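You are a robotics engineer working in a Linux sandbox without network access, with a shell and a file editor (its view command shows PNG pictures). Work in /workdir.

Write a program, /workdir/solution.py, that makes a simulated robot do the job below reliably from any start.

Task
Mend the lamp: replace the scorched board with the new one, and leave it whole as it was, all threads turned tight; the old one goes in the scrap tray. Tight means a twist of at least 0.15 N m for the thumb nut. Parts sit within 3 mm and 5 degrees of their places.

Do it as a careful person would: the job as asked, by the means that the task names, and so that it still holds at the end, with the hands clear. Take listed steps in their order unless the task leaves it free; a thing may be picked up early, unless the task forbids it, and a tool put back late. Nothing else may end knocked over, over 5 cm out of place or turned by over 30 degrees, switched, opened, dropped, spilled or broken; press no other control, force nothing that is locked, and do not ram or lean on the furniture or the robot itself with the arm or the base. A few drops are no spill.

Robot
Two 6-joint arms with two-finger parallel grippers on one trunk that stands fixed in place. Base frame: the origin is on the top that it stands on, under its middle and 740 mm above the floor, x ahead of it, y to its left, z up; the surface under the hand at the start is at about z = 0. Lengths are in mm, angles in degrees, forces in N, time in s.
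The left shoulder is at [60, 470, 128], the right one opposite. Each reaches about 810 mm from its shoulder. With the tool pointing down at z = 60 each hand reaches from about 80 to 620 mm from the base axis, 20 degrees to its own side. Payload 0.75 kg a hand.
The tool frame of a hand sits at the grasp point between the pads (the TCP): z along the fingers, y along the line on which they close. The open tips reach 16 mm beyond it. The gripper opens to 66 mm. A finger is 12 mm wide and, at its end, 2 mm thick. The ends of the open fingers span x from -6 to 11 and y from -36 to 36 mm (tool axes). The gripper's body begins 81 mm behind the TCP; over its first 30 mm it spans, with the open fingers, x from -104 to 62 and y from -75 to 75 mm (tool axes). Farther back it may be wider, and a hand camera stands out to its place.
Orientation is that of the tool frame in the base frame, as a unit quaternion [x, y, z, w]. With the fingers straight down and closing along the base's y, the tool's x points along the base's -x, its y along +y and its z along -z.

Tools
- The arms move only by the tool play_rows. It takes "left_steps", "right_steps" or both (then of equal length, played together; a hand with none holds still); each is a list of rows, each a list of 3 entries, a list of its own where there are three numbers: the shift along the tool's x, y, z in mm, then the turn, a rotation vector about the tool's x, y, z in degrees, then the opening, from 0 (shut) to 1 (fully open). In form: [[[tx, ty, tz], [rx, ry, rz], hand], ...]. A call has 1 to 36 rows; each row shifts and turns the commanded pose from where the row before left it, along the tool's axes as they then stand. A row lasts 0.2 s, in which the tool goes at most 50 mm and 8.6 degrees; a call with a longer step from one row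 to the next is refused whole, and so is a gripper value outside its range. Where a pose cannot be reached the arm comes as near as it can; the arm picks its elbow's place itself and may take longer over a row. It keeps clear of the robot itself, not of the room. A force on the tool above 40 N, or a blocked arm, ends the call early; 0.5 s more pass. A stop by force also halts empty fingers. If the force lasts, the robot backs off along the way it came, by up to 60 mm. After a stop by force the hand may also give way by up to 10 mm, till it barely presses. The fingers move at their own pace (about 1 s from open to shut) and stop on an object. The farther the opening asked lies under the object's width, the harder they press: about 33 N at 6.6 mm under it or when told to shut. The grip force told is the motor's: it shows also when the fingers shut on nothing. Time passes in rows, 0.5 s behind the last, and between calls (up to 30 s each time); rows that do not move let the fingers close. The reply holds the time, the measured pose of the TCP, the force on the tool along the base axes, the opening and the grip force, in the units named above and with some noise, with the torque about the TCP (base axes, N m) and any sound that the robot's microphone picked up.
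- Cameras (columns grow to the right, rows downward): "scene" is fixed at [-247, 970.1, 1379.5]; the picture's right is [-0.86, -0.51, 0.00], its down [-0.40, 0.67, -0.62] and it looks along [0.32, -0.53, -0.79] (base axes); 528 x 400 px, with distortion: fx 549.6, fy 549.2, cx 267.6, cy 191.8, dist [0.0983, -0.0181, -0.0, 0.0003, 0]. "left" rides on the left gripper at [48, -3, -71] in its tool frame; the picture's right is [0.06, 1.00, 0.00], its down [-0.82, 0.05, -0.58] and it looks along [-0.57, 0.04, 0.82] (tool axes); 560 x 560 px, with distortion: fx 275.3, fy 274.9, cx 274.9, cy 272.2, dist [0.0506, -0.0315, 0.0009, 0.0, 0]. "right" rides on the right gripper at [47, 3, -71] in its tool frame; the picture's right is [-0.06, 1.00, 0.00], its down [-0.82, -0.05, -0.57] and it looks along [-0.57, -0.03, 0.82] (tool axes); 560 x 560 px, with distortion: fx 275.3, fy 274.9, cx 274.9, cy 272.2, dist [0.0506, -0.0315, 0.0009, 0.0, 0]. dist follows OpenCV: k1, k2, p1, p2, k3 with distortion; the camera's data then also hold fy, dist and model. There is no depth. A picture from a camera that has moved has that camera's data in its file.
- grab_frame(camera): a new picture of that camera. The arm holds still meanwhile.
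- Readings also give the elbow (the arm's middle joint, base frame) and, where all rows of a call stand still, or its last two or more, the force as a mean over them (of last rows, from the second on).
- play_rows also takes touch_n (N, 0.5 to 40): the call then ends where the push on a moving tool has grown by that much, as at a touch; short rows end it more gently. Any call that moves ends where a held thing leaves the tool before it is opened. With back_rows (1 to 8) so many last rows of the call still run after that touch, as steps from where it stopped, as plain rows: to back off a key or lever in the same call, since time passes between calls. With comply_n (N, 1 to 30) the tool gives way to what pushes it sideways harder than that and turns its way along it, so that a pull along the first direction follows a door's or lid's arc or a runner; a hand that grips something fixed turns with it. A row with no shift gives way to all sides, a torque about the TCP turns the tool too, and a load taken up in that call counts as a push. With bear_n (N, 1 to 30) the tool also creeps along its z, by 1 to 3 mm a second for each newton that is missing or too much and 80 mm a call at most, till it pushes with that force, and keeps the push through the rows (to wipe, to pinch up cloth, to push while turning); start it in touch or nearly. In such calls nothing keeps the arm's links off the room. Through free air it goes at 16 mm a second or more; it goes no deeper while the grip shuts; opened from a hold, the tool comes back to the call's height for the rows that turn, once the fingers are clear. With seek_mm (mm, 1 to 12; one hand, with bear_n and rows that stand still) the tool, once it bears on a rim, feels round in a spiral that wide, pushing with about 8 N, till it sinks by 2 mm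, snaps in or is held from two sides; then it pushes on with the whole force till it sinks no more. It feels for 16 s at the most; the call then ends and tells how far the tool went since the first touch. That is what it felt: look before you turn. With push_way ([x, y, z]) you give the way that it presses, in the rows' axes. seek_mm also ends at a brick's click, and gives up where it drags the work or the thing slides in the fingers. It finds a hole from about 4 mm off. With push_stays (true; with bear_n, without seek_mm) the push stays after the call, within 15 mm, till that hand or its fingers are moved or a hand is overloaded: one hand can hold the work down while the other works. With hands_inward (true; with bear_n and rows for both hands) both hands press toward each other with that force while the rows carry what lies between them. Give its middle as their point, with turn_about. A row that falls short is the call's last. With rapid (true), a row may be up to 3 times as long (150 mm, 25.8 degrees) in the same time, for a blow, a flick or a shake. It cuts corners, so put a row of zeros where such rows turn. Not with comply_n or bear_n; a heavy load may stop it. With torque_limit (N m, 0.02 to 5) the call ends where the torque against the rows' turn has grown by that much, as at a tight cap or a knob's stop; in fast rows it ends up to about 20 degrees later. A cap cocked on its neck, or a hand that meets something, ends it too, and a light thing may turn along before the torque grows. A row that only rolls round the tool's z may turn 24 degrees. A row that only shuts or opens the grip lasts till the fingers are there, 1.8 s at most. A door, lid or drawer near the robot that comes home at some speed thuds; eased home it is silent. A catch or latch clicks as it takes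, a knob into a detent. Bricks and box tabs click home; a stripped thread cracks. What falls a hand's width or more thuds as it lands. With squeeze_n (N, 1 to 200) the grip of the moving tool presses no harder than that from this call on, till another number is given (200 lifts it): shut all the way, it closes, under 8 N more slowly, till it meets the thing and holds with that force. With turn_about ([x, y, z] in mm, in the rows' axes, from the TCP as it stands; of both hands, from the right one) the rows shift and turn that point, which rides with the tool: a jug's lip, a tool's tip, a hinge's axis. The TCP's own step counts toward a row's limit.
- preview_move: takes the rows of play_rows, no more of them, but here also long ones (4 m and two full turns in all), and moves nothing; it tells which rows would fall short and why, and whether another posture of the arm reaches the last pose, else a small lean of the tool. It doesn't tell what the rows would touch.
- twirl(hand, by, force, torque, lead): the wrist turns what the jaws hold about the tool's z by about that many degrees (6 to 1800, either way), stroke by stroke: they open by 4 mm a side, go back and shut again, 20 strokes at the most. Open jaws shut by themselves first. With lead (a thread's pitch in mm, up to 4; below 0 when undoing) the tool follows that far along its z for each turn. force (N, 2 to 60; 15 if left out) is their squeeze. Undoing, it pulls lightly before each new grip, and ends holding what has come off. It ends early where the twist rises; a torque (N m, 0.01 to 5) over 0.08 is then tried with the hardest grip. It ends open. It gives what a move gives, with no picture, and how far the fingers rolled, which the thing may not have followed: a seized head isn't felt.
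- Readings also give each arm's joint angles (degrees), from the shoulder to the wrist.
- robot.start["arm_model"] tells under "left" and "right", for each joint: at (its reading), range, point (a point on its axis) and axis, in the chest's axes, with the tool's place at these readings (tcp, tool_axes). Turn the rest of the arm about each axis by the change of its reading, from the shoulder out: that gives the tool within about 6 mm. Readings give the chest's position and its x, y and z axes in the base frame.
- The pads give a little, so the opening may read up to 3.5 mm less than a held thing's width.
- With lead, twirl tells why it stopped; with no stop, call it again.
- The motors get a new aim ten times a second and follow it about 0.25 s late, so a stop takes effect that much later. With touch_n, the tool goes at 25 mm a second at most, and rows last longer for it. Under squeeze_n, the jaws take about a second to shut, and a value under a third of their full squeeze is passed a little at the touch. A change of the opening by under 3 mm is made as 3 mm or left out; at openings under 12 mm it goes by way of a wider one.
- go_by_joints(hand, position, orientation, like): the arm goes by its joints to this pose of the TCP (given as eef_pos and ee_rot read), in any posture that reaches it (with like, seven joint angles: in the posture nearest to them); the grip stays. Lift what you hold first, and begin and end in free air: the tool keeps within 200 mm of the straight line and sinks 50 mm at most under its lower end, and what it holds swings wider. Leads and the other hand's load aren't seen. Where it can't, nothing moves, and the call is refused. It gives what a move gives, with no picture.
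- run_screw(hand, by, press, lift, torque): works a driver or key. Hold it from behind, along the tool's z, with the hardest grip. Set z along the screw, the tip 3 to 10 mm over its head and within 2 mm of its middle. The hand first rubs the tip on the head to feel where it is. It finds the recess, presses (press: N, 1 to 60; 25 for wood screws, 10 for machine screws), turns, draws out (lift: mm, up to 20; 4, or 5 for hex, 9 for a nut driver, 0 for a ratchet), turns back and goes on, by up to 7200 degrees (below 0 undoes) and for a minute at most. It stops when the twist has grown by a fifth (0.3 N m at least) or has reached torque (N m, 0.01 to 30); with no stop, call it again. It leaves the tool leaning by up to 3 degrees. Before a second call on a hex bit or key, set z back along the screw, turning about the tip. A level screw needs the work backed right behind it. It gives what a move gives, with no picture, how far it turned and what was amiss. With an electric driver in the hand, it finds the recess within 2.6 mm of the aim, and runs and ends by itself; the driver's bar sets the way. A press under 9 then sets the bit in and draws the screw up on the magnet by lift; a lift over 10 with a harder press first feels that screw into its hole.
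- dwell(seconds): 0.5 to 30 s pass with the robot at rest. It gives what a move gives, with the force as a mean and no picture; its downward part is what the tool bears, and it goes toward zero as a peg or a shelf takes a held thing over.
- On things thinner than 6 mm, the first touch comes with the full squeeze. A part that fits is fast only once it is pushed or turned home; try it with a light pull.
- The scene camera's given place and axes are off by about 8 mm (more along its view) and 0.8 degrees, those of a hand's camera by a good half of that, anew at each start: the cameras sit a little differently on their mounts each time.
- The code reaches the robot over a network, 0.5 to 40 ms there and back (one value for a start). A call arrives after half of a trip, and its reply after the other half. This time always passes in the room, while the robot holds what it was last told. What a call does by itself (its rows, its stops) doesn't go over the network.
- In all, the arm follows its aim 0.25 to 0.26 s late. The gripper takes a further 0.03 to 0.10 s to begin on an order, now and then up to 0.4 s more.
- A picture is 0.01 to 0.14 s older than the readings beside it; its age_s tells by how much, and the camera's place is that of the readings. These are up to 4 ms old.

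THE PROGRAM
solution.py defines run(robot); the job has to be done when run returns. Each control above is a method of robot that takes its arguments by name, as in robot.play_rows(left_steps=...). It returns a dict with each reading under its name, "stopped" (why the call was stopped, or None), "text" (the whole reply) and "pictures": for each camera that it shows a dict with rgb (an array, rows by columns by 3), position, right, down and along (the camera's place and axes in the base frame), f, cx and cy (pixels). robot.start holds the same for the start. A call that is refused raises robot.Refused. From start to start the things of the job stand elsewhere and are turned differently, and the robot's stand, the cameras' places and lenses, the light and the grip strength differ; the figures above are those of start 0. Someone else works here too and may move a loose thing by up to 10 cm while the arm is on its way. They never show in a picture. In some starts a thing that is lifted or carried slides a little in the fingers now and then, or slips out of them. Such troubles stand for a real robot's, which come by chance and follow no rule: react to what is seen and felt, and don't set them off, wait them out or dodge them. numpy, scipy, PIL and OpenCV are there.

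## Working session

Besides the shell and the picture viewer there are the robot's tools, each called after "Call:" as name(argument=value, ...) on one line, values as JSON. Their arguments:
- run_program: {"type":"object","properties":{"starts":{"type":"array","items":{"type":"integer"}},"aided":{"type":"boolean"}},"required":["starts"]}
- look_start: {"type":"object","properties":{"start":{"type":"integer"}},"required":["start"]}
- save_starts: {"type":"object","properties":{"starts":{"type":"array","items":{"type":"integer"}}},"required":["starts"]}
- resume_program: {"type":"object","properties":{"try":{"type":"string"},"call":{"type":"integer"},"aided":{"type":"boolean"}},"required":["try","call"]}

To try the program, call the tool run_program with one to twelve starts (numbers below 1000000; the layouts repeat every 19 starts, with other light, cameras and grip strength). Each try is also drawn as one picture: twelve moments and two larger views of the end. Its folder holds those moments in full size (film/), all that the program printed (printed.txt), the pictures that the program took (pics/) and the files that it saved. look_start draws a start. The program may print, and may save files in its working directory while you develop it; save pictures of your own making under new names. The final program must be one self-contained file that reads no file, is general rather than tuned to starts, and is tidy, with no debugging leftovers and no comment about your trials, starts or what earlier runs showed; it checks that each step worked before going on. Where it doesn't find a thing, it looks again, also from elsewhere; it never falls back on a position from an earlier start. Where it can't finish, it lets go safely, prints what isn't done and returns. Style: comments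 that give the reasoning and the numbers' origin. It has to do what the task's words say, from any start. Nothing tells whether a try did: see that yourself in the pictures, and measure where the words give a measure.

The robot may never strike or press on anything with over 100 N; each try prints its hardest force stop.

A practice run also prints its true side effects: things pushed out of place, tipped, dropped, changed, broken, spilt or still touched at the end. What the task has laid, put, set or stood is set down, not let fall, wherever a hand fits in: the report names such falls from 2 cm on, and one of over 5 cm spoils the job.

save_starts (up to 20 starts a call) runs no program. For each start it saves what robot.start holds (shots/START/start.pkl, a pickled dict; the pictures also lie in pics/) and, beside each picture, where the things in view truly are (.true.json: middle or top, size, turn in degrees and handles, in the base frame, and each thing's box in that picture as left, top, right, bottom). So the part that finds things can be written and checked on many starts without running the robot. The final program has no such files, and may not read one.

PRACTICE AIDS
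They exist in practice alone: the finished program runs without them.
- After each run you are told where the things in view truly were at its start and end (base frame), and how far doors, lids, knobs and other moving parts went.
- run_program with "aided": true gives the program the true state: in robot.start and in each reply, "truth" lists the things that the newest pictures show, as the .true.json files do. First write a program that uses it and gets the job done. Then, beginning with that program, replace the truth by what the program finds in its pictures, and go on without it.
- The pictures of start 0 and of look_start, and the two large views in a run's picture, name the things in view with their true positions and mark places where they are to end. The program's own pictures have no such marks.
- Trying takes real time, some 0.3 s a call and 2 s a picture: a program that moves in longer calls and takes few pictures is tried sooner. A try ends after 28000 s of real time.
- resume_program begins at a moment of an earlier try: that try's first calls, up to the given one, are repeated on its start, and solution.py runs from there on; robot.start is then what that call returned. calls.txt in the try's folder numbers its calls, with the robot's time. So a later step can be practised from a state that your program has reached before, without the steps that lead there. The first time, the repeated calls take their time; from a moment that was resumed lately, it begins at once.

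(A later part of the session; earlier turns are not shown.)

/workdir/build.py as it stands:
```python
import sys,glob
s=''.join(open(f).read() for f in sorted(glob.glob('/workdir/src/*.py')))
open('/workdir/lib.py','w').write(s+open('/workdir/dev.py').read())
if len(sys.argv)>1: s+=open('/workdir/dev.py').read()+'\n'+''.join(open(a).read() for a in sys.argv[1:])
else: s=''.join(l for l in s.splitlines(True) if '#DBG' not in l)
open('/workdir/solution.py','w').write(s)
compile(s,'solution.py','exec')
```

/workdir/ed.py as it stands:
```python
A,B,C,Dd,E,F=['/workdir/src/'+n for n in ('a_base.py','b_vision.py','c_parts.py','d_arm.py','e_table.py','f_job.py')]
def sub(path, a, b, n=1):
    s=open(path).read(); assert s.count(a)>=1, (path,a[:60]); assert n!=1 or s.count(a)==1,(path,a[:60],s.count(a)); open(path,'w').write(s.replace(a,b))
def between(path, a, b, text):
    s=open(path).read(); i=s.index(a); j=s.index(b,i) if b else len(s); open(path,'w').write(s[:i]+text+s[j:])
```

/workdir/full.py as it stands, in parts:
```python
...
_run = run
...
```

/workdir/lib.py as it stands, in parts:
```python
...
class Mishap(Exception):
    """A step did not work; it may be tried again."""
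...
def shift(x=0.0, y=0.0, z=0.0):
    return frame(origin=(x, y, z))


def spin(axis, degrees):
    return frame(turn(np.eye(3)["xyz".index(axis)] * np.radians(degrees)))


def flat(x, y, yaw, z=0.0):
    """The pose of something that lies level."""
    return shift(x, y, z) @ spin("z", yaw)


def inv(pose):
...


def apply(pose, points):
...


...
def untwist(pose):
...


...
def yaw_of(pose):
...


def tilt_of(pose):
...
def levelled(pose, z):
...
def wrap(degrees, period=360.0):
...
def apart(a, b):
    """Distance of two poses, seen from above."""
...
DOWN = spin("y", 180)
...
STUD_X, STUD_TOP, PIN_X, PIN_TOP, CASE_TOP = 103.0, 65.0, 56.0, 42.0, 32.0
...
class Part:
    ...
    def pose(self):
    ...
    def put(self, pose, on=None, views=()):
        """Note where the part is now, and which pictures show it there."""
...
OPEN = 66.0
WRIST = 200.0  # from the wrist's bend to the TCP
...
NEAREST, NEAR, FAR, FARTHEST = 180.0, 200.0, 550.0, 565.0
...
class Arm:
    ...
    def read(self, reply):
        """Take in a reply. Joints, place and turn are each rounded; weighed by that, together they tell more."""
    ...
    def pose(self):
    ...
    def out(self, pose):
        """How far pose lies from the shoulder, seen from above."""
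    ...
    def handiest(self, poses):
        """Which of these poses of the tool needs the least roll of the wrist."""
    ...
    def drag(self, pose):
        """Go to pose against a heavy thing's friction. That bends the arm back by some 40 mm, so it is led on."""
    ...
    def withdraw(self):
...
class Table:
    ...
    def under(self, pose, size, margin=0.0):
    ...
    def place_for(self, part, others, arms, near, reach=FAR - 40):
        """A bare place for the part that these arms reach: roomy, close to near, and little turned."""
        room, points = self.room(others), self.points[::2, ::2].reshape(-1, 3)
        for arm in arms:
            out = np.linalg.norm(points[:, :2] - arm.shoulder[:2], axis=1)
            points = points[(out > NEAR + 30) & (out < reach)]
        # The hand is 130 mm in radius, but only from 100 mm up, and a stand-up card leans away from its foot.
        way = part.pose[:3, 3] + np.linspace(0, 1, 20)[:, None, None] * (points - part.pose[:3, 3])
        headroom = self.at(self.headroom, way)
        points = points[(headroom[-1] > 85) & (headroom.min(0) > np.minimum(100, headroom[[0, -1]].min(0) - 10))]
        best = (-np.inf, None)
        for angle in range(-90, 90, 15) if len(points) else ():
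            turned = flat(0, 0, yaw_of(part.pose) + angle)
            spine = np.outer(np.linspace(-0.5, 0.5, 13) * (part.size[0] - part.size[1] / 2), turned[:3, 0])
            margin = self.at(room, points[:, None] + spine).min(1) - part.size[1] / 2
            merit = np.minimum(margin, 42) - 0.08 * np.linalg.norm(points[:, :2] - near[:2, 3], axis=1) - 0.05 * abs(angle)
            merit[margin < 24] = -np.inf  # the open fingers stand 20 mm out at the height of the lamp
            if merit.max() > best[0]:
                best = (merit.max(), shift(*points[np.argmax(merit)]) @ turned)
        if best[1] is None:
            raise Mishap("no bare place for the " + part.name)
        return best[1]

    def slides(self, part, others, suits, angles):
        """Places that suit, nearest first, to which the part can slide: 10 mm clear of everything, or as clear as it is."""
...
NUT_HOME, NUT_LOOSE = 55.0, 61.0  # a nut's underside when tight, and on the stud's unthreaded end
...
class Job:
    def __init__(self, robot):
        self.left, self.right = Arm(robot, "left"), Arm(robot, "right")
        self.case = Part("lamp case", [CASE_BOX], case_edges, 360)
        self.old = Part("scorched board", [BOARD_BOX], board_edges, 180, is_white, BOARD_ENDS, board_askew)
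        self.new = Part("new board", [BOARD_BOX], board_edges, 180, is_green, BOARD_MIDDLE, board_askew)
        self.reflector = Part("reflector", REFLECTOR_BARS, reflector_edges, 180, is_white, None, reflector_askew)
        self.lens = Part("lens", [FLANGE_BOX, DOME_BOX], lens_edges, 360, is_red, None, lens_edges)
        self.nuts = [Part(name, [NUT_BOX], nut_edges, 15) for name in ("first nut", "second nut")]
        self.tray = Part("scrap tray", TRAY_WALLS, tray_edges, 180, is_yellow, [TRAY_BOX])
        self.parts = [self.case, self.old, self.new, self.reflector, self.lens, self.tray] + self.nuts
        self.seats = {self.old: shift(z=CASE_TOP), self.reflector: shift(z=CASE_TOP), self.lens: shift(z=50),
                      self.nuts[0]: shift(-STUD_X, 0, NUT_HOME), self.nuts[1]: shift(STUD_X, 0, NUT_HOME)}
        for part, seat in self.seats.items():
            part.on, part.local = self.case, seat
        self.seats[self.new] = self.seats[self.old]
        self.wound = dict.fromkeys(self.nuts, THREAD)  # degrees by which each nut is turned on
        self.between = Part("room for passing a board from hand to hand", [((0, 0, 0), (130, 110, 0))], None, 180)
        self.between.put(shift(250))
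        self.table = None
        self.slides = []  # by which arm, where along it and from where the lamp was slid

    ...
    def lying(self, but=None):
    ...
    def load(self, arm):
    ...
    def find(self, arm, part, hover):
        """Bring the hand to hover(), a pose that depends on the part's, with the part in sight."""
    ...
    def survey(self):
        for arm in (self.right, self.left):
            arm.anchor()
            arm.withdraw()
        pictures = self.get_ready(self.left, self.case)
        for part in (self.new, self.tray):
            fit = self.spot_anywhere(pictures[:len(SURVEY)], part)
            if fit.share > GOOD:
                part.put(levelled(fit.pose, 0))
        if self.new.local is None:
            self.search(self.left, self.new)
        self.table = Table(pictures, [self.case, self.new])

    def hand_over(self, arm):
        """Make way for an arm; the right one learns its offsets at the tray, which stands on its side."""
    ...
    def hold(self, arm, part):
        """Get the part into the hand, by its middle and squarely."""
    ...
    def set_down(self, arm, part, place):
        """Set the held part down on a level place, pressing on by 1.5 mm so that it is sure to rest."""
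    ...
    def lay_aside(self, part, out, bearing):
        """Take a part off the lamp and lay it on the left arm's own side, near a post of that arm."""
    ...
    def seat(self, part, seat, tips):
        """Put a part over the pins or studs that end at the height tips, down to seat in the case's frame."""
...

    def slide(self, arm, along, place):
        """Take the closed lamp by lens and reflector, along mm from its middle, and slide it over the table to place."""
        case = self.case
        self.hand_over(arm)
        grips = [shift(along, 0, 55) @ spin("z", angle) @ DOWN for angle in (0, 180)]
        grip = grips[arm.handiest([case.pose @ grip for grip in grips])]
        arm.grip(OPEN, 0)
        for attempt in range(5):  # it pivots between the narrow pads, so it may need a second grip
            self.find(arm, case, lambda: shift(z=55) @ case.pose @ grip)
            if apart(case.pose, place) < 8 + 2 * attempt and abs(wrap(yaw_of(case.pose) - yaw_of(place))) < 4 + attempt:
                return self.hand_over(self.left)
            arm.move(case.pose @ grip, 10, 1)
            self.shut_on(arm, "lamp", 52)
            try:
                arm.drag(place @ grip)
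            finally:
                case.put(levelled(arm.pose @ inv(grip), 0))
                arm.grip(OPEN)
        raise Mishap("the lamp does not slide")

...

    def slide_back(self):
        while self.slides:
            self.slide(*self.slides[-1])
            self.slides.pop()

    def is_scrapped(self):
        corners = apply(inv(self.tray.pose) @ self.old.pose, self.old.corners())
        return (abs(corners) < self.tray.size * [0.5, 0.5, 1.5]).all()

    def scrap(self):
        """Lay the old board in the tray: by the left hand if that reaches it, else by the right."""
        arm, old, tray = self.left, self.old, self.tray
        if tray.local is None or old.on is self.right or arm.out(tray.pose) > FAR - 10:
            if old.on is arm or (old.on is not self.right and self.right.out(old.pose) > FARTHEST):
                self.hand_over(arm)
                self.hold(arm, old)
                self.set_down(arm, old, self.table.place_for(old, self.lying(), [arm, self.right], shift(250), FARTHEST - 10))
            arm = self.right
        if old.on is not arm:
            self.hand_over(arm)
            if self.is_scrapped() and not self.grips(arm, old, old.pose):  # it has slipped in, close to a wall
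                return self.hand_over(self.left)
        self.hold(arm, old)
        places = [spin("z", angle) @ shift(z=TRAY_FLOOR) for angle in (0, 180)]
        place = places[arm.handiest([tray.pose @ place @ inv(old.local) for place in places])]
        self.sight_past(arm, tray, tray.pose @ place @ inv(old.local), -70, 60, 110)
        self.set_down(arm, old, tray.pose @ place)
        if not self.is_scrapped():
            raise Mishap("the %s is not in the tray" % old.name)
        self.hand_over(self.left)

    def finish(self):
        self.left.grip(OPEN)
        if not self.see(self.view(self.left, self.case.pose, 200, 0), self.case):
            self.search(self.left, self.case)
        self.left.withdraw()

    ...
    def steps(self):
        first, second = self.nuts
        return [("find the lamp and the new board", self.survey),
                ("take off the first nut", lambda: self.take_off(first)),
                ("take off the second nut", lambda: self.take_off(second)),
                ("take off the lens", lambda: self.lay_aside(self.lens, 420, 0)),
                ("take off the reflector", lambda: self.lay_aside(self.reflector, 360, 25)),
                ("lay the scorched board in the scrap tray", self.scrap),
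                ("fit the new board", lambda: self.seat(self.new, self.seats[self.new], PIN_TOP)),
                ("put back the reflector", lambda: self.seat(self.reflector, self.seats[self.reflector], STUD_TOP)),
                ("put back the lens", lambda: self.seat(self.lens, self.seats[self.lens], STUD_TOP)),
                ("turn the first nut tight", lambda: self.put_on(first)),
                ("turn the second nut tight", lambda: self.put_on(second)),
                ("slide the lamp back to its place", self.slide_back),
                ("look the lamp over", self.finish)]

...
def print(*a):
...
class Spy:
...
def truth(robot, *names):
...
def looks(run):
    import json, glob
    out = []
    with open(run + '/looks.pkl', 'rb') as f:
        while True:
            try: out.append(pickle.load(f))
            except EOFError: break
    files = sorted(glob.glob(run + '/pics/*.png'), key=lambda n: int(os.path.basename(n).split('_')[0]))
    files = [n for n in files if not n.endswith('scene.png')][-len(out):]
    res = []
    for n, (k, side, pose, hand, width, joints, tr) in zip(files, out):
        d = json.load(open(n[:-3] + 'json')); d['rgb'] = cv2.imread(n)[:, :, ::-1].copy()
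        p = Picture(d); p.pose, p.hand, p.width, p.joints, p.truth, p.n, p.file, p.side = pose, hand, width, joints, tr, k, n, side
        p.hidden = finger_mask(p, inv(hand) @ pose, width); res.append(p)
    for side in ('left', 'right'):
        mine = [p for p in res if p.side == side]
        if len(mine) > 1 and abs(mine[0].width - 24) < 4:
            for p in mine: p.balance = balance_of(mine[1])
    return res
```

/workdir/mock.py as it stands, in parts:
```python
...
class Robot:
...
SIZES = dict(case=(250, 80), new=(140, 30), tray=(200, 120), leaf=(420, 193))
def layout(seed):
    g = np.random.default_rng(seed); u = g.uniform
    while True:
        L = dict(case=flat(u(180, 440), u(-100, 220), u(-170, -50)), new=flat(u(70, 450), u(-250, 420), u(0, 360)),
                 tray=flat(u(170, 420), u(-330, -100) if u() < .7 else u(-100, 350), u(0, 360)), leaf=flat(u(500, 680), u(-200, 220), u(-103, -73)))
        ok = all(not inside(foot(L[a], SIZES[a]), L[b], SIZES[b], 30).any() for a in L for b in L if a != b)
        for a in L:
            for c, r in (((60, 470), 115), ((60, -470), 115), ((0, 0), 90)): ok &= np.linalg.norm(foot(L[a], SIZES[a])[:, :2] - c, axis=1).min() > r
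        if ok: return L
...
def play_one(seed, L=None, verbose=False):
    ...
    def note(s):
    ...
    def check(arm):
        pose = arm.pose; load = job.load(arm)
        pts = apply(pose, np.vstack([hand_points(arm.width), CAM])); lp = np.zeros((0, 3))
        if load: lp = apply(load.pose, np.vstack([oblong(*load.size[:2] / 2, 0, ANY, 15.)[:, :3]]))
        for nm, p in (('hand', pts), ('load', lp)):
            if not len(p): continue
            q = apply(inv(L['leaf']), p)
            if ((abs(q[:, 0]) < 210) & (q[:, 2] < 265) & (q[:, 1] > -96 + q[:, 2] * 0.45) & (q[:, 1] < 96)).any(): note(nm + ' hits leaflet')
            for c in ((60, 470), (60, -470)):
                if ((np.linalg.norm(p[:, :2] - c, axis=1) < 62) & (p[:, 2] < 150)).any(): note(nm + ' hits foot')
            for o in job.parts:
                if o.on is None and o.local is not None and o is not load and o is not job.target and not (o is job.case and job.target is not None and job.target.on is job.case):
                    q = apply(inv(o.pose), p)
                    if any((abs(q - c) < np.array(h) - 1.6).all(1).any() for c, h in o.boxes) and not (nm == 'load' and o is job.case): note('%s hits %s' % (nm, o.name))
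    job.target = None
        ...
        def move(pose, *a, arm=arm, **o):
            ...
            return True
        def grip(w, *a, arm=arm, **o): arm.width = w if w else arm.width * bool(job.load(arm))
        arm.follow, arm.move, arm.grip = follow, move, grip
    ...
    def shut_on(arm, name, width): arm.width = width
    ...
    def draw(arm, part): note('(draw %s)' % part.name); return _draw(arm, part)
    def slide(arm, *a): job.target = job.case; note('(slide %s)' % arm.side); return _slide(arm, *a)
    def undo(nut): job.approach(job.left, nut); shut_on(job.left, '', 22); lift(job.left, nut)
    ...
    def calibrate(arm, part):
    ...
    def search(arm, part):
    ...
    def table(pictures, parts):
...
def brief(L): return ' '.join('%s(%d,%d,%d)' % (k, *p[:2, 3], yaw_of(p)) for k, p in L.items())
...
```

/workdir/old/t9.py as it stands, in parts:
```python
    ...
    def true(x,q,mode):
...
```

```bash
cd /workdir; python3 - <<'E'
from ed import *
sub(F,'''        if self.new.local is None:
            self.search(self.left, self.new)
''','''        if self.new.local is None:
            self.hand_over(self.right)
            self.search(self.right, self.new)
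            self.hand_over(self.left)
''')
sub(F,'''                self.hand_over(arm)
                self.hold(arm, old)
                self.set_down(arm, old, self.table.place_for(old, self.lying(), [arm, self.right], shift(250), FARTHEST - 10))
''','''                self.pass_on(arm, old)
''')
sub(F,'''    def is_scrapped(self):''','''    # ------------------------------------------------------------ the boards

    def pass_on(self, arm, board):
        """Lay a board where the other arm reaches it too."""
        self.hand_over(arm)
        self.hold(arm, board)
        arms = [self.left, self.right]
        self.set_down(arm, board, self.table.place_for(board, self.lying(), arms, self.between.pose, FARTHEST - 10))

    def is_scrapped(self):''')
sub(F,'''    def finish(self):''','''    def fit_new(self):
        new = self.new
        if new.on is self.right or (new.on is None and self.left.out(new.pose) > max(FARTHEST, self.right.out(new.pose))):
            self.pass_on(self.right, new)
        self.hand_over(self.left)
        self.seat(new, self.seats[new], PIN_TOP)

    def finish(self):''')
sub(F,'''lambda: self.seat(self.new, self.seats[self.new], PIN_TOP)),''','''self.fit_new),''')
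sub(F,'''                return self.hand_over(self.left)
        self.hold(arm, old)''','''                return
        self.hold(arm, old)''')
sub(F,'''            raise Mishap("the %s is not in the tray" % old.name)
        self.hand_over(self.left)
''','''            raise Mishap("the %s is not in the tray" % old.name)
''')
E
python3 build.py full.py
cat > mv.py <<'E'
from mock import *
ims=[]
for seed in map(int,sys.argv[1:]):
    n,job,L=play_one(seed); print(seed,brief(L),[x for x in n if x[1][0]!='('])
    T=job.table
    im=np.dstack([T.bare*160]*3).astype(np.uint8); im[T.headroom==0]=(0,0,120)
    for p,col in zip(job.parts,[(255,100,0),(0,80,160),(0,200,0),(255,255,255),(0,0,255),(0,255,255),(255,0,255),(255,0,255)]):
        if p.local is not None and p.on is None: im[T.under(p.pose,p.size)]=col
    for a in (job.left,job.right): im[abs(np.linalg.norm(T.points[...,:2]-a.shoulder[:2],axis=-1)-550)<3]=(0,200,200)
    im=np.ascontiguousarray(im[::-1][20:250,10:170]); im=cv2.resize(im,None,fx=1.6,fy=1.6,interpolation=cv2.INTER_NEAREST); cv2.putText(im,str(seed),(3,15),0,.5,(0,255,0),1); ims.append(im)
k=min(5,len(ims))
while len(ims)%k: ims.append(ims[0]*0)
cv2.imwrite('v/a.png',np.vstack([np.hstack(ims[i:i+k]) for i in range(0,len(ims),k)]))
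E
export OMP_NUM_THREADS=1 OPENBLAS_NUM_THREADS=1; python3 mv.py 1 49 87 11 31 26 8 92 3 32
```

```text
1 case(303,104,-123) new(445,22,107) tray(373,-267,103) leaf(670,203,-83) [('fit the new board', 'hand hits lamp case')]
49 case(239,-12,-164) new(121,-180,43) tray(346,-270,142) leaf(666,54,-88) [('fit the new board', 'FAIL no bare place for the new board')]
87 case(202,182,-85) new(280,-83,17) tray(269,-284,-96) leaf(557,36,-82) []
11 case(236,-89,-145) new(201,64,-33) tray(344,-326,57) leaf(679,-6,-82) [('take off the first nut', 'FAIL the lamp cannot be brought within reach')]
31 case(414,-78,-89) new(249,203,14) tray(182,-104,108) leaf(606,213,-81) [('take off the first nut', 'FAIL the lamp cannot be brought within reach')]
26 case(362,-23,-96) new(167,58,141) tray(186,-174,-43) leaf(628,-119,-84) [('lay the scorched board in the scrap tray', 'FAIL no bare place for the scorched board')]
8 case(222,192,-162) new(91,-238,-58) tray(349,-316,59) leaf(624,-51,-78) []
92 case(290,47,-88) new(193,-231,-178) tray(270,346,-77) leaf(598,-87,-95) [('fit the new board', 'FAIL the scrap tray is not to be seen')]
3 case(291,201,-155) new(428,-219,-22) tray(253,-98,161) leaf(621,63,-78) []
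32 case(374,158,-83) new(398,-170,-24) tray(238,-271,-173) leaf(669,-57,-73) []
```

View /workdir/v/a.png

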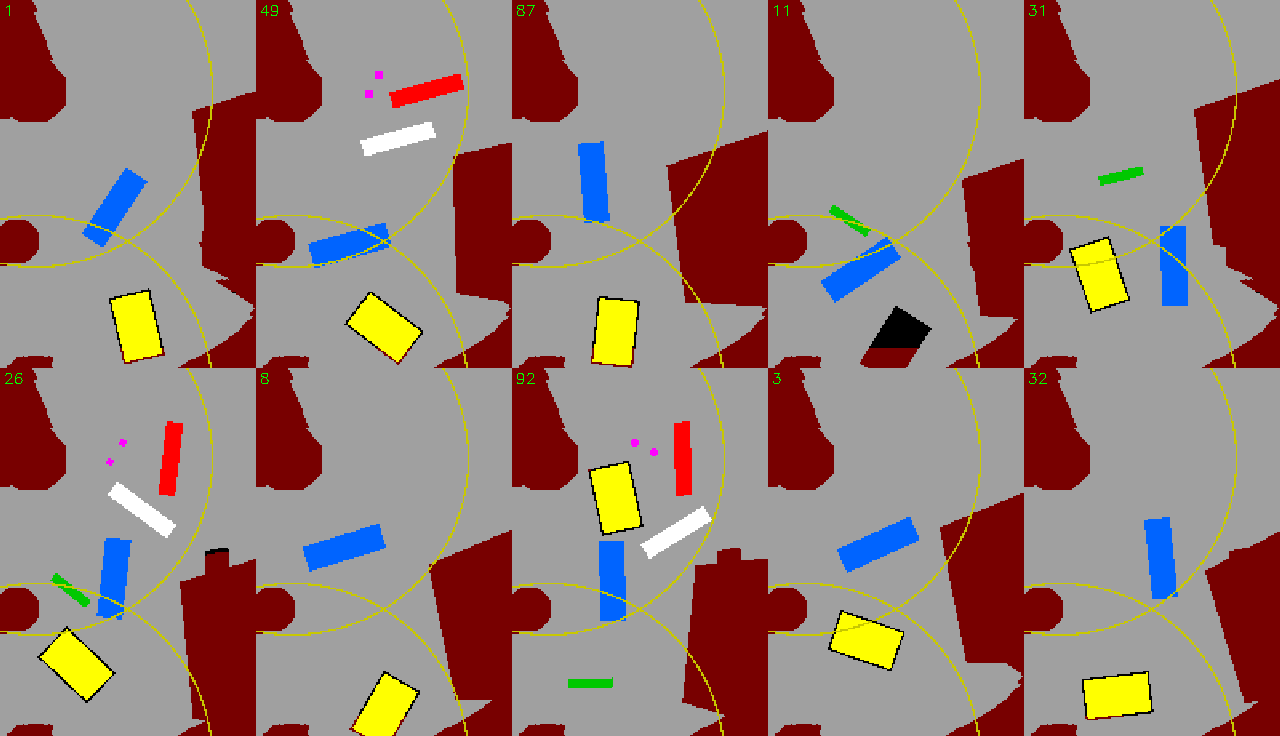

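```bash
cd /workdir; python3 - <<'E'
s=open('mock.py').read()
s=s.replace('''        ok = all(not inside''','''        if seed >= 1000:
            L = {k: flat(x + u(-60, 60), y + u(-60, 60), a + u(-1, 1) * (10 if k == 'leaf' else 30)) for k, (x, y, a) in REAL[seed % 19].items()}
        ok = all(not inside''')
s=s.replace('''def layout(seed):''','''import json
REAL = []
for i in range(19):
    d = {'leaf': (600, 100, -90)}
    for f in glob.glob('shots/%d/pics/*.true.json' % i):
        for t in json.load(open(f))['things']:
            k = {'lamp case': 'case', 'new board': 'new', 'scrap tray': 'tray', 'leaflet': 'leaf'}.get(t['name'])
            if k and 'centre' in t: d[k] = (*t['centre'][:2], t['yaw'])
    REAL.append(d)
def layout(seed):''')
open('mock.py','w').write(s)
E
export OMP_NUM_THREADS=1 OPENBLAS_NUM_THREADS=1; time python3 mock.py 1000 1380
```

```text
127 ('take off the first nut', '(slide left)') [1001, 1005, 1008, 1009, 1013, 1018, 1019]
126 ('slide the lamp back to its place', '(slide left)') [1001, 1005, 1008, 1009, 1013, 1018, 1019]
10 ('take off the first nut', 'FAIL the lamp cannot be brought within reach') [1014, 1028, 1033, 1052, 1071, 1109, 1128]
7 ('take off the first nut', '(slide right)') [1090, 1223, 1242, 1280, 1337, 1356, 1375]
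7 ('slide the lamp back to its place', '(slide right)') [1090, 1223, 1242, 1280, 1337, 1356, 1375]
3 ('fit the new board', '(draw new board)') [1088, 1164, 1358]
2 ('fit the new board', 'hand hits lamp case') [1024, 1104]
2 ('take off the reflector', 'FAIL no bare place for the reflector') [1043, 1342]
1 ('lay the scorched board in the scrap tray', 'FAIL no bare place for the scorched board') [1049]
real	7m52.043s
user	14m55.229s
sys	0m0.795s
```

```bash
cd /workdir; export OMP_NUM_THREADS=1 OPENBLAS_NUM_THREADS=1; python3 mv.py 1014 1028 1033 1052 1071 1109 1128 1043 1342 1049 1024 1104
```

```text
1014 leaf(673,-9,-100) case(433,17,-123) new(244,187,90) tray(432,-344,-30) [('take off the first nut', 'FAIL the lamp cannot be brought within reach')]
1028 leaf(649,-211,-92) case(476,36,-99) new(216,268,-110) tray(226,-149,69) [('take off the first nut', 'FAIL the lamp cannot be brought within reach')]
1033 leaf(690,-69,-86) case(392,-20,-145) new(245,110,86) tray(410,-281,-85) [('take off the first nut', 'FAIL the lamp cannot be brought within reach')]
1052 leaf(716,-59,-103) case(485,-34,-121) new(265,146,115) tray(389,-361,-67) [('take off the first nut', 'FAIL the lamp cannot be brought within reach')]
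1071 leaf(699,-44,-103) case(413,6,-121) new(298,105,120) tray(428,-298,-75) [('take off the first nut', 'FAIL the lamp cannot be brought within reach')]
1109 leaf(689,10,-90) case(403,-35,-130) new(302,88,132) tray(395,-317,-49) [('take off the first nut', 'FAIL the lamp cannot be brought within reach')]
1128 leaf(662,-73,-85) case(396,-18,-139) new(202,75,129) tray(392,-381,-31) [('take off the first nut', 'FAIL the lamp cannot be brought within reach')]
1043 leaf(501,162,-80) case(318,80,-77) new(229,320,75) tray(225,-261,-124) [('take off the reflector', 'FAIL no bare place for the reflector')]
1342 leaf(513,104,-75) case(293,120,-82) new(258,351,105) tray(236,-155,-57) [('take off the reflector', 'FAIL no bare place for the reflector')]
1049 leaf(527,24,-93) case(320,114,-99) new(160,9,101) tray(327,-311,-53) [('lay the scorched board in the scrap tray', 'FAIL no bare place for the scorched board')]
1024 leaf(545,179,-89) case(311,90,-66) new(167,364,75) tray(315,-196,-128) [('fit the new board', 'hand hits lamp case')]
1104 leaf(679,-192,-83) case(382,19,-70) new(252,274,-150) tray(201,-144,50) [('fit the new board', 'hand hits lamp case')]
```

View /workdir/v/a.png

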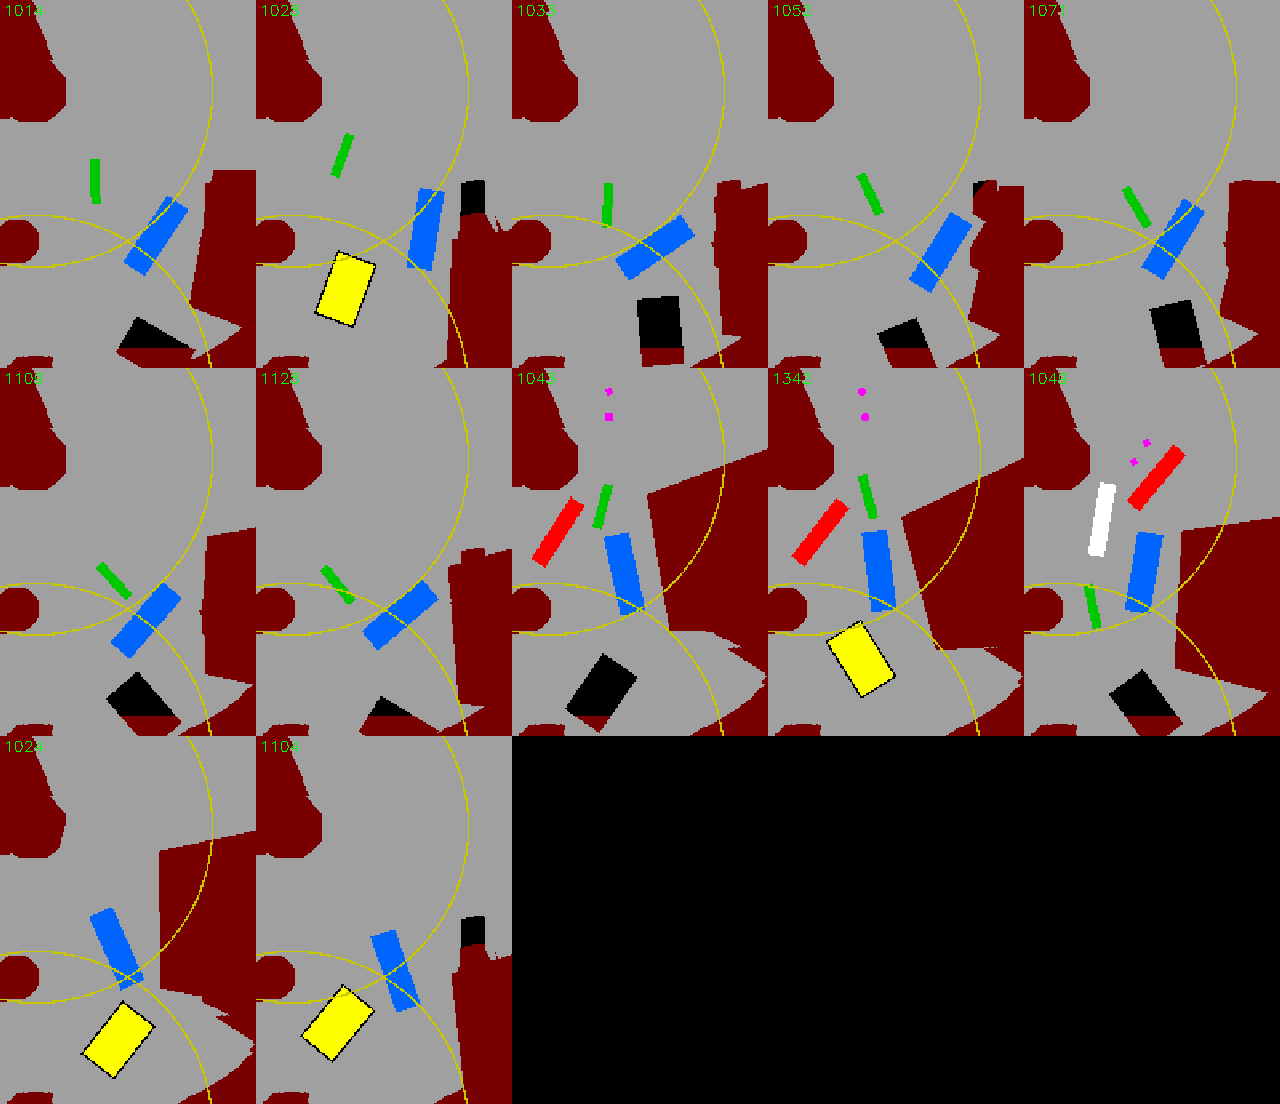

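```bash
cd /workdir; python3 - <<'E'
from ed import *
s=open(F).read()
a=s.index('    def slide(self, arm, along, place):'); b=s.index('    def slide_back(self):')
s=s[:a]+'''    def slide(self, arm, above, place):
        """Take the closed lamp by lens and reflector, from above a point of it, and slide it over the table to place."""
        case = self.case
        self.hand_over(arm)
        grips = [above @ spin("z", angle) @ DOWN for angle in (0, 180)]
        grip = grips[arm.handiest([case.pose @ grip for grip in grips])]
        arm.grip(OPEN, 0)
        for attempt in range(5):  # it pivots between the narrow pads, so it may need a second grip
            self.find(arm, case, lambda: shift(z=55) @ case.pose @ grip)
            if apart(case.pose, place) < 8 + 2 * attempt and abs(wrap(yaw_of(case.pose) - yaw_of(place))) < 4 + attempt:
                return self.hand_over(self.left)
            arm.move(case.pose @ grip, 10, 1)
            self.shut_on(arm, "lamp", self.lens.size[1])
            try:
                arm.drag(place @ grip)
            finally:
                case.put(levelled(arm.pose @ inv(grip), 0))
                arm.grip(OPEN)
        raise Mishap("the lamp does not slide")

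    def overreach(self, lamp):
        """By how much the studs of a lamp at this pose lie outside the ring in which the left hand works well."""
        outs = [self.left.out(lamp @ shift(x)) for x in (-STUD_X, STUD_X)]
        return max(NEAR - min(outs), max(outs) - FAR)

    def plan_slide(self):
        """An arm, its hold on the lamp and the nearest place that will do; if no hold lasts that far, one on the way."""
        lamp = self.case.pose
        for goal, lean, arm, along in itertools.product((-20, self.overreach(lamp) - 40), (0, -25, 25),
                                                        (self.left, self.right), (0, -45, 45)):
            above = shift(along, 0, NUT_HOME) @ spin("y", lean)

            def reached(pose):
                return NEAR < arm.out(pose @ above @ shift(z=WRIST)) < FARTHEST

            if reached(lamp):
                for place in self.table.slides(self.case, self.lying(self.case),
                                               lambda pose: self.overreach(pose) < goal and reached(pose), range(-30, 31, 10)):
                    print("slide", arm.side, goal, lean, along, untwist(lamp) * D, untwist(place) * D)  #DBG
                    return arm, above, place
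        raise Mishap("the lamp cannot be brought within reach")

    def bring_within_reach(self):
        while self.overreach(self.case.pose) > 0 and len(self.slides) < 8:
            arm, above, place = self.plan_slide()
            self.slides.append((arm, above, self.case.pose))
            self.slide(arm, above, place)
            if self.overreach(self.case.pose) <= 0:
                self.calibrate(self.left, self.case)

'''+s[b:]
a=s.index('    def fit_new(self):'); b=s.index('    def finish(self):')
s=s[:a]+'''    def fetch_new(self):
        """Have the right arm pass the new board over, if only that one reaches it."""
        new = self.new
        if new.on is self.right or (new.on is None and self.left.out(new.pose) > max(FARTHEST, self.right.out(new.pose))):
            self.pass_on(self.right, new)
        self.hand_over(self.left)

    def make_room(self):
        """The lamp may have to slide through the middle, and the old board changes hands there."""
        self.fetch_new()
        if self.new.on is self.left or apart(self.new.pose, self.between.pose) < 170:
            self.lay_aside(self.new, 240, 55)

    def fit_new(self):
        self.fetch_new()
        self.seat(self.new, self.seats[self.new], PIN_TOP)

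'''+s[b:]
s=s.replace('''                ("take off the first nut",''','''                ("make room in the middle of the table", self.make_room),
                ("take off the first nut",''')
s=s.replace("self.slides = []  # by which arm, where along it and from where the lamp was slid","self.slides = []  # by which arm, with which hold and from where the lamp was slid")
open(F,'w').write(s)
sub(E,'''        points = points[(headroom[-1] > 85) & (headroom.min(0) > np.minimum(100, headroom[[0, -1]].min(0) - 10))]
''','''        lack = np.maximum(85 - headroom[-1], np.minimum(100, headroom[[0, -1]].min(0) - 10) - headroom.min(0)).clip(0)
        points, lack = points[lack < 30], lack[lack < 30]
''')
sub(E,''' - 0.05 * abs(angle)
''',''' - 0.05 * abs(angle)
            merit -= 5 * lack  # only where nothing else is left
''')
s=open('mock.py').read()
s=s.replace("def slide(arm, *a): job.target = job.case; note('(slide %s)' % arm.side); return _slide(arm, *a)","def slide(arm, *a): job.target = job.case; note('(slide %s%s%s)' % (arm.side, ' leaning' * (tilt_of(a[0]) > 5), ' staged' * (len(job.slides) > 1))); return _slide(arm, *a)")
s=s.replace("""note('%s hits %s' % (nm, o.name))""","""note('%s hits %s' % (nm, o.name)); verbose and print('   hit', o.name, apply(inv(o.pose), pose[:3, 3]), tilt_of(pose @ DOWN), arm.width, load and load.name)""")
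open('mock.py','w').write(s)
E
python3 build.py full.py; export OMP_NUM_THREADS=1 OPENBLAS_NUM_THREADS=1; time python3 mv.py 1014 1028 1033 1052 1071 1109 1128 1043 1342 1049 11 31 26 49 1; python3 -c "
from mock import *
for s in (1024,1104): print(play_one(s,verbose=True)[0])" | grep -v lower
```

```text
slide left -20 0 0 [311.02  90.17   0.     0.     0.   -66.24] [291.02 110.17   0.     0.     0.   -66.24]Traceback (most recent call last):
  File "/workdir/mv.py", line 4, in <module>
    n,job,L=play_one(seed); print(seed,brief(L),[x for x in n if x[1][0]!='('])
            ~~~~~~~~^^^^^^
  File "/workdir/mock.py", line 114, in play_one
    try: f()
         ~^^
  File "/workdir/lib.py", line 1634, in <lambda>
    ("take off the first nut", lambda: self.take_off(first)),
                                       ~~~~~~~~~~~~~^^^^^^^
  File "/workdir/lib.py", line 1469, in take_off
    self.bring_within_reach()
    ~~~~~~~~~~~~~~~~~~~~~~~^^
  File "/workdir/lib.py", line 1564, in bring_within_reach
    self.slide(arm, above, place)
    ~~~~~~~~~~^^^^^^^^^^^^^^^^^^^
  File "/workdir/mock.py", line 79, in slide
    def slide(arm, *a): job.target = job.case; note('(slide %s%s%s)' % (arm.side, ' leaning' * (tilt_of(a[0]) > 5), ' staged' * (len(job.slides) > 1))); return _slide(arm, *a)
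                                                                                  ~~~~~~~~~~~^~~~~~~~~~~~~~~~~~~~~
TypeError: can't multiply sequence by non-int of type 'numpy.bool'

real	0m0.935s
user	0m0.739s
sys	0m0.070s
Traceback (most recent call last):
  File "<string>", line 3, in <module>
    for s in (1024,1104): print(play_one(s,verbose=True)[0])
                                ~~~~~~~~^^^^^^^^^^^^^^^^
  File "/workdir/mock.py", line 114, in play_one
    try: f()
         ~^^
  File "/workdir/lib.py", line 1634, in <lambda>
    ("take off the first nut", lambda: self.take_off(first)),
                                       ~~~~~~~~~~~~~^^^^^^^
  File "/workdir/lib.py", line 1469, in take_off
    self.bring_within_reach()
    ~~~~~~~~~~~~~~~~~~~~~~~^^
  File "/workdir/lib.py", line 1564, in bring_within_reach
    self.slide(arm, above, place)
    ~~~~~~~~~~^^^^^^^^^^^^^^^^^^^
  File "/workdir/mock.py", line 79, in slide
    def slide(arm, *a): job.target = job.case; note('(slide %s%s%s)' % (arm.side, ' leaning' * (tilt_of(a[0]) > 5), ' staged' * (len(job.slides) > 1))); return _slide(arm, *a)
                                                                                  ~~~~~~~~~~~^~~~~~~~~~~~~~~~~~~~~
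TypeError: can't multiply sequence by non-int of type 'numpy.bool'
```

```bash
cd /workdir; sed -i "s/' leaning' \* (tilt_of(a\[0\]) > 5)/' leaning' * bool(tilt_of(a[0]) > 5)/" mock.py; sed -i "s/\[x for x in n if x\[1\]\[0\]!='('\]/[x[1] for x in n if 'back to' not in x[0]]/" mv.py; export OMP_NUM_THREADS=1 OPENBLAS_NUM_THREADS=1; time python3 mv.py 1014 1028 1033 1052 1071 1109 1128 1043 1342 1049 11 31 26 49 1; python3 -c "
from mock import *
for s in (1024,1104): print(play_one(s,verbose=True)[0])" | grep -v lower
```

```text
1014 leaf(673,-9,-100) case(433,17,-123) new(244,187,90) tray(432,-344,-30) ['(slide left leaning)']
1028 leaf(649,-211,-92) case(476,36,-99) new(216,268,-110) tray(226,-149,69) ['(slide left leaning)']
1033 leaf(690,-69,-86) case(392,-20,-145) new(245,110,86) tray(410,-281,-85) ['(slide right)']
1052 leaf(716,-59,-103) case(485,-34,-121) new(265,146,115) tray(389,-361,-67) ['(slide right leaning)']
1071 leaf(699,-44,-103) case(413,6,-121) new(298,105,120) tray(428,-298,-75) ['(slide right)']
1109 leaf(689,10,-90) case(403,-35,-130) new(302,88,132) tray(395,-317,-49) ['(slide right)']
1128 leaf(662,-73,-85) case(396,-18,-139) new(202,75,129) tray(392,-381,-31) ['(slide right)']
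1043 leaf(501,162,-80) case(318,80,-77) new(229,320,75) tray(225,-261,-124) ['(slide left)']
1342 leaf(513,104,-75) case(293,120,-82) new(258,351,105) tray(236,-155,-57) ['load hits leaflet']
1049 leaf(527,24,-93) case(320,114,-99) new(160,9,101) tray(327,-311,-53) []
11 case(236,-89,-145) new(201,64,-33) tray(344,-326,57) leaf(679,-6,-82) ['(slide right)']
31 case(414,-78,-89) new(249,203,14) tray(182,-104,108) leaf(606,213,-81) ['(slide left leaning)']
26 case(362,-23,-96) new(167,58,141) tray(186,-174,-43) leaf(628,-119,-84) ['(slide left)']
49 case(239,-12,-164) new(121,-180,43) tray(346,-270,142) leaf(666,54,-88) []
1 case(303,104,-123) new(445,22,107) tray(373,-267,103) leaf(670,203,-83) ['hand hits lamp case']
slide left -20 0 0 [311.02  90.17   0.     0.     0.   -66.24] [291.02 110.17   0.     0.     0.   -66.24]
   hit lamp case [-161.12  -79.55   23.61] 7.009755533680017 96.0 None
   hit lamp case [-160.55  -78.84   31.05] 7.023802964632504 96.0 None
[('take off the first nut', '(slide left)'), ('fit the new board', 'hand hits lamp case'), ('slide the lamp back to its place', '(slide left)')]
slide left -20 0 0 [382.6   19.85   0.     0.     0.   -70.94] [322.6  129.85   0.     0.     0.   -70.94]
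   hit lamp case [-188.82  -31.55   23.61] 7.000961130116887 96.0 None
[('take off the first nut', '(slide left)'), ('fit the new board', 'hand hits lamp case'), ('slide the lamp back to its place', '(slide left)')]
real	0m42.706s
user	0m41.991s
sys	0m0.102s
```

```bash
cd /workdir; sed -i 's/arm.width = w if w else/arm.width = min(w, 66) if w else/' mock.py; cat > sc1.py <<'E'

# ---- scenario: the robot rearranges the table, then a fresh job begins
SCEN = {(245, 94): [('board', flat(400, -310, 40))],      # layout 16
        (211, 46): [('board', flat(410, -70, -70))],      # layout 8
        (428, 71): [('lamp', 'left', 0, flat(474, 38, -99))],   # layout 2
        (430, -37): [('lamp', 'right', 0, flat(462, -48, -118))],  # layout 7
        (337, 148): [('mid', flat(170, 20, 100))],  # layout 4
        (333, 29): [('lamp', 'right', 0, flat(300, -105, -150))],  # layout 9
        }
def run(robot):
    global Job
    spy = Spy(robot); job = Job(spy); job.survey()
    key = min(SCEN, key=lambda k: np.hypot(*(job.case.pose[:2, 3] - k)))
    for kind, *a in SCEN[key]:
        if kind == 'board':
            job.pass_on(job.left, job.new); job.hand_over(job.right); job.hold(job.right, job.new); job.set_down(job.right, job.new, a[0])
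        if kind == 'mid':
            job.hold(job.left, job.new); job.set_down(job.left, job.new, a[0])
        if kind == 'lamp':
            arm = getattr(job, a[0]); job.hand_over(arm)
            above = min((shift(a[1], 0, 55) @ spin('y', l) for l in (-25, 25)), key=lambda ab: arm.out(a[2] @ ab @ shift(z=WRIST)))
            job.slide(arm, above, a[2])
    job.hand_over(job.left); job.left.withdraw(); truth(spy, 'board', 'case')
    print('SCENARIO set', key, 'call', spy.n)
    init = Job.__init__
    def again(self, r):
        init(self, r)
        for arm, old in ((self.left, job.left), (self.right, job.right)):
            arm.read(old.reply); arm.command, arm.aim = old.command, old.aim
    Job.__init__ = again
    try: _run(spy)
    except Exception:
        import traceback; print(traceback.format_exc()); raise
    print('END call', spy.n, 't', spy.t)
E
python3 build.py full.py sc1.py
```

```text
(no output)
```

Call:
run_program(starts=[16,8,2,7,4,9], aided=true)

```text
start 16: the program ran to its end; ended at 1137 s after 856 calls; force stops 0; side effects: none; picture: runs/058_start16/film.png
truly, at the start (base frame, mm): lamp case middle [245.0, 94.0, 33.0], turned -86.0 degrees; new board middle [273.0, 347.0, 6.0], turned 63.0 degrees; lamp reflector middle [245.0, 94.0, 41.0], turned -86.0 degrees; lamp lens middle [245.0, 94.0, 57.0], turned -86.0 degrees; thumb nut middle [238.0, 197.0, 63.0], turned -86.0 degrees; thumb nut middle [252.0, -9.0, 63.0], turned -86.0 degrees; scrap tray top [252.0, -185.0, 4.0], turned -27.0 degrees; scrap tray middle [252.0, -185.0, 14.0], turned -27.0 degrees; leaflet middle [599.0, 27.0, 133.0], turned -95.0 degrees
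truly, at the end (base frame, mm): lamp case middle [236.0, 97.0, 33.0], turned -89.0 degrees; lamp reflector middle [237.0, 97.0, 41.0], turned -89.0 degrees; lamp lens middle [237.0, 97.0, 57.0], turned -89.0 degrees; thumb nut middle [234.0, 200.0, 63.0], turned 164.0 degrees; thumb nut middle [238.0, -6.0, 63.0], turned 135.0 degrees; scorched board middle [249.0, -190.0, 10.0], turned 153.0 degrees; scrap tray top [249.0, -190.0, 4.0], turned -27.0 degrees; scrap tray middle [249.0, -190.0, 14.0], turned -27.0 degrees

start 8: the program ran to its end; ended at 1103 s after 808 calls; force stops 0; side effects: none; picture: runs/058_start8/film.png
truly, at the start (base frame, mm): lamp case middle [211.0, 46.0, 33.0], turned -110.0 degrees; new board middle [235.0, 281.0, 6.0], turned -27.0 degrees; lamp reflector middle [211.0, 46.0, 41.0], turned -110.0 degrees; lamp lens middle [211.0, 46.0, 57.0], turned -110.0 degrees; thumb nut middle [245.0, 143.0, 63.0], turned -110.0 degrees; thumb nut middle [176.0, -51.0, 63.0], turned -110.0 degrees; scrap tray top [327.0, -257.0, 4.0], turned -59.0 degrees; scrap tray middle [327.0, -257.0, 14.0], turned -59.0 degrees; leaflet middle [592.0, 41.0, 133.0], turned -101.0 degrees
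truly, at the end (base frame, mm): lamp case middle [200.0, 53.0, 33.0], turned -112.0 degrees; lamp reflector middle [199.0, 53.0, 41.0], turned -112.0 degrees; lamp lens middle [199.0, 53.0, 57.0], turned -112.0 degrees; thumb nut middle [239.0, 148.0, 63.0], turned 121.0 degrees; thumb nut middle [160.0, -43.0, 63.0], turned 110.0 degrees; scorched board middle [332.0, -255.0, 10.0], turned -59.0 degrees; scrap tray top [332.0, -253.0, 4.0], turned -59.0 degrees; scrap tray middle [332.0, -253.0, 14.0], turned -59.0 degrees

start 2: the program ran to its end; ended at 1094 s after 792 calls; force stops 0; side effects: none; picture: runs/058_start2/film.png
truly, at the start (base frame, mm): lamp case middle [428.0, 71.0, 33.0], turned -92.0 degrees; new board middle [265.0, 222.0, 6.0], turned -128.0 degrees; lamp reflector middle [428.0, 71.0, 41.0], turned -92.0 degrees; lamp lens middle [428.0, 71.0, 57.0], turned -92.0 degrees; thumb nut middle [432.0, 174.0, 63.0], turned -92.0 degrees; thumb nut middle [424.0, -32.0, 63.0], turned -92.0 degrees; scrap tray top [213.0, -181.0, 4.0], turned 77.0 degrees; scrap tray middle [213.0, -181.0, 14.0], turned 77.0 degrees; leaflet middle [651.0, -200.0, 133.0], turned -88.0 degrees
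truly, at the end (base frame, mm): lamp case middle [478.0, 47.0, 33.0], turned -98.0 degrees; lamp reflector middle [478.0, 47.0, 41.0], turned -98.0 degrees; lamp lens middle [478.0, 46.0, 57.0], turned -98.0 degrees; thumb nut middle [492.0, 149.0, 63.0], turned 115.0 degrees; thumb nut middle [463.0, -55.0, 63.0], turned 136.0 degrees; scorched board middle [208.0, -181.0, 10.0], turned -104.0 degrees; scrap tray top [208.0, -180.0, 4.0], turned 75.0 degrees; scrap tray middle [208.0, -180.0, 14.0], turned 75.0 degrees

start 7: the program ran to its end; ended at 1290 s after 917 calls; force stops 0; side effects: none; picture: runs/058_start7/film.png
truly, at the start (base frame, mm): lamp case middle [430.0, -37.0, 33.0], turned -125.0 degrees; new board middle [252.0, 128.0, 6.0], turned 103.0 degrees; lamp reflector middle [430.0, -37.0, 41.0], turned -125.0 degrees; lamp lens middle [430.0, -37.0, 57.0], turned -125.0 degrees; thumb nut middle [489.0, 48.0, 63.0], turned -125.0 degrees; thumb nut middle [371.0, -121.0, 63.0], turned -125.0 degrees; scrap tray top [407.0, -322.0, 4.0], turned -58.0 degrees; scrap tray middle [407.0, -322.0, 14.0], turned -58.0 degrees; leaflet middle [670.0, -21.0, 133.0], turned -94.0 degrees
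truly, at the end (base frame, mm): lamp case middle [464.0, -67.0, 33.0], turned -122.0 degrees; lamp reflector middle [465.0, -66.0, 41.0], turned -122.0 degrees; lamp lens middle [465.0, -67.0, 57.0], turned -122.0 degrees; thumb nut middle [519.0, 21.0, 63.0], turned 118.0 degrees; thumb nut middle [410.0, -154.0, 63.0], turned 139.0 degrees; scorched board middle [407.0, -322.0, 10.0], turned 122.0 degrees; scrap tray top [407.0, -322.0, 4.0], turned -58.0 degrees; scrap tray middle [407.0, -322.0, 14.0], turned -58.0 degrees

start 4: the program ran to its end; ended at 974 s after 716 calls; force stops 0; side effects: none; picture: runs/058_start4/film.png
truly, at the start (base frame, mm): lamp case middle [337.0, 148.0, 33.0], turned -78.0 degrees; new board middle [204.0, 23.0, 6.0], turned 75.0 degrees; lamp reflector middle [337.0, 148.0, 41.0], turned -78.0 degrees; lamp lens middle [337.0, 148.0, 57.0], turned -78.0 degrees; thumb nut middle [316.0, 249.0, 63.0], turned -78.0 degrees; thumb nut middle [357.0, 47.0, 63.0], turned -78.0 degrees; scrap tray top [289.0, -267.0, 4.0], turned -82.0 degrees; leaflet middle [565.0, 26.0, 133.0], turned -94.0 degrees; scrap tray middle [289.0, -267.0, 14.0], turned -82.0 degrees
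truly, at the end (base frame, mm): lamp case middle [326.0, 149.0, 33.0], turned -82.0 degrees; lamp reflector middle [326.0, 150.0, 41.0], turned -82.0 degrees; lamp lens middle [326.0, 149.0, 57.0], turned -82.0 degrees; thumb nut middle [311.0, 251.0, 63.0], turned 163.0 degrees; thumb nut middle [340.0, 47.0, 63.0], turned 152.0 degrees; scorched board middle [290.0, -268.0, 10.0], turned -82.0 degrees; scrap tray top [289.0, -267.0, 4.0], turned -82.0 degrees; scrap tray middle [289.0, -267.0, 14.0], turned -82.0 degrees

start 9: the program ran to its end; ended at 1161 s after 803 calls; force stops 0; side effects: none; picture: runs/058_start9/film.png
truly, at the start (base frame, mm): lamp case middle [333.0, 29.0, 33.0], turned -156.0 degrees; new board middle [221.0, 384.0, 6.0], turned -88.0 degrees; lamp reflector middle [333.0, 29.0, 41.0], turned -156.0 degrees; lamp lens middle [333.0, 29.0, 57.0], turned -156.0 degrees; thumb nut middle [427.0, 71.0, 63.0], turned -156.0 degrees; thumb nut middle [239.0, -13.0, 63.0], turned -156.0 degrees; scrap tray top [174.0, -203.0, 4.0], turned -56.0 degrees; scrap tray middle [174.0, -203.0, 14.0], turned -56.0 degrees; leaflet middle [625.0, 181.0, 133.0], turned -89.0 degrees
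truly, at the end (base frame, mm): lamp case middle [290.0, -116.0, 33.0], turned -149.0 degrees; lamp reflector middle [291.0, -117.0, 41.0], turned -149.0 degrees; lamp lens middle [291.0, -117.0, 57.0], turned -149.0 degrees; thumb nut middle [379.0, -63.0, 63.0], turned 71.0 degrees; thumb nut middle [202.0, -170.0, 63.0], turned 88.0 degrees; scorched board middle [140.0, -236.0, 10.0], turned -54.0 degrees; scrap tray top [139.0, -235.0, 4.0], turned -54.0 degrees; scrap tray middle [139.0, -235.0, 14.0], turned -54.0 degrees
```

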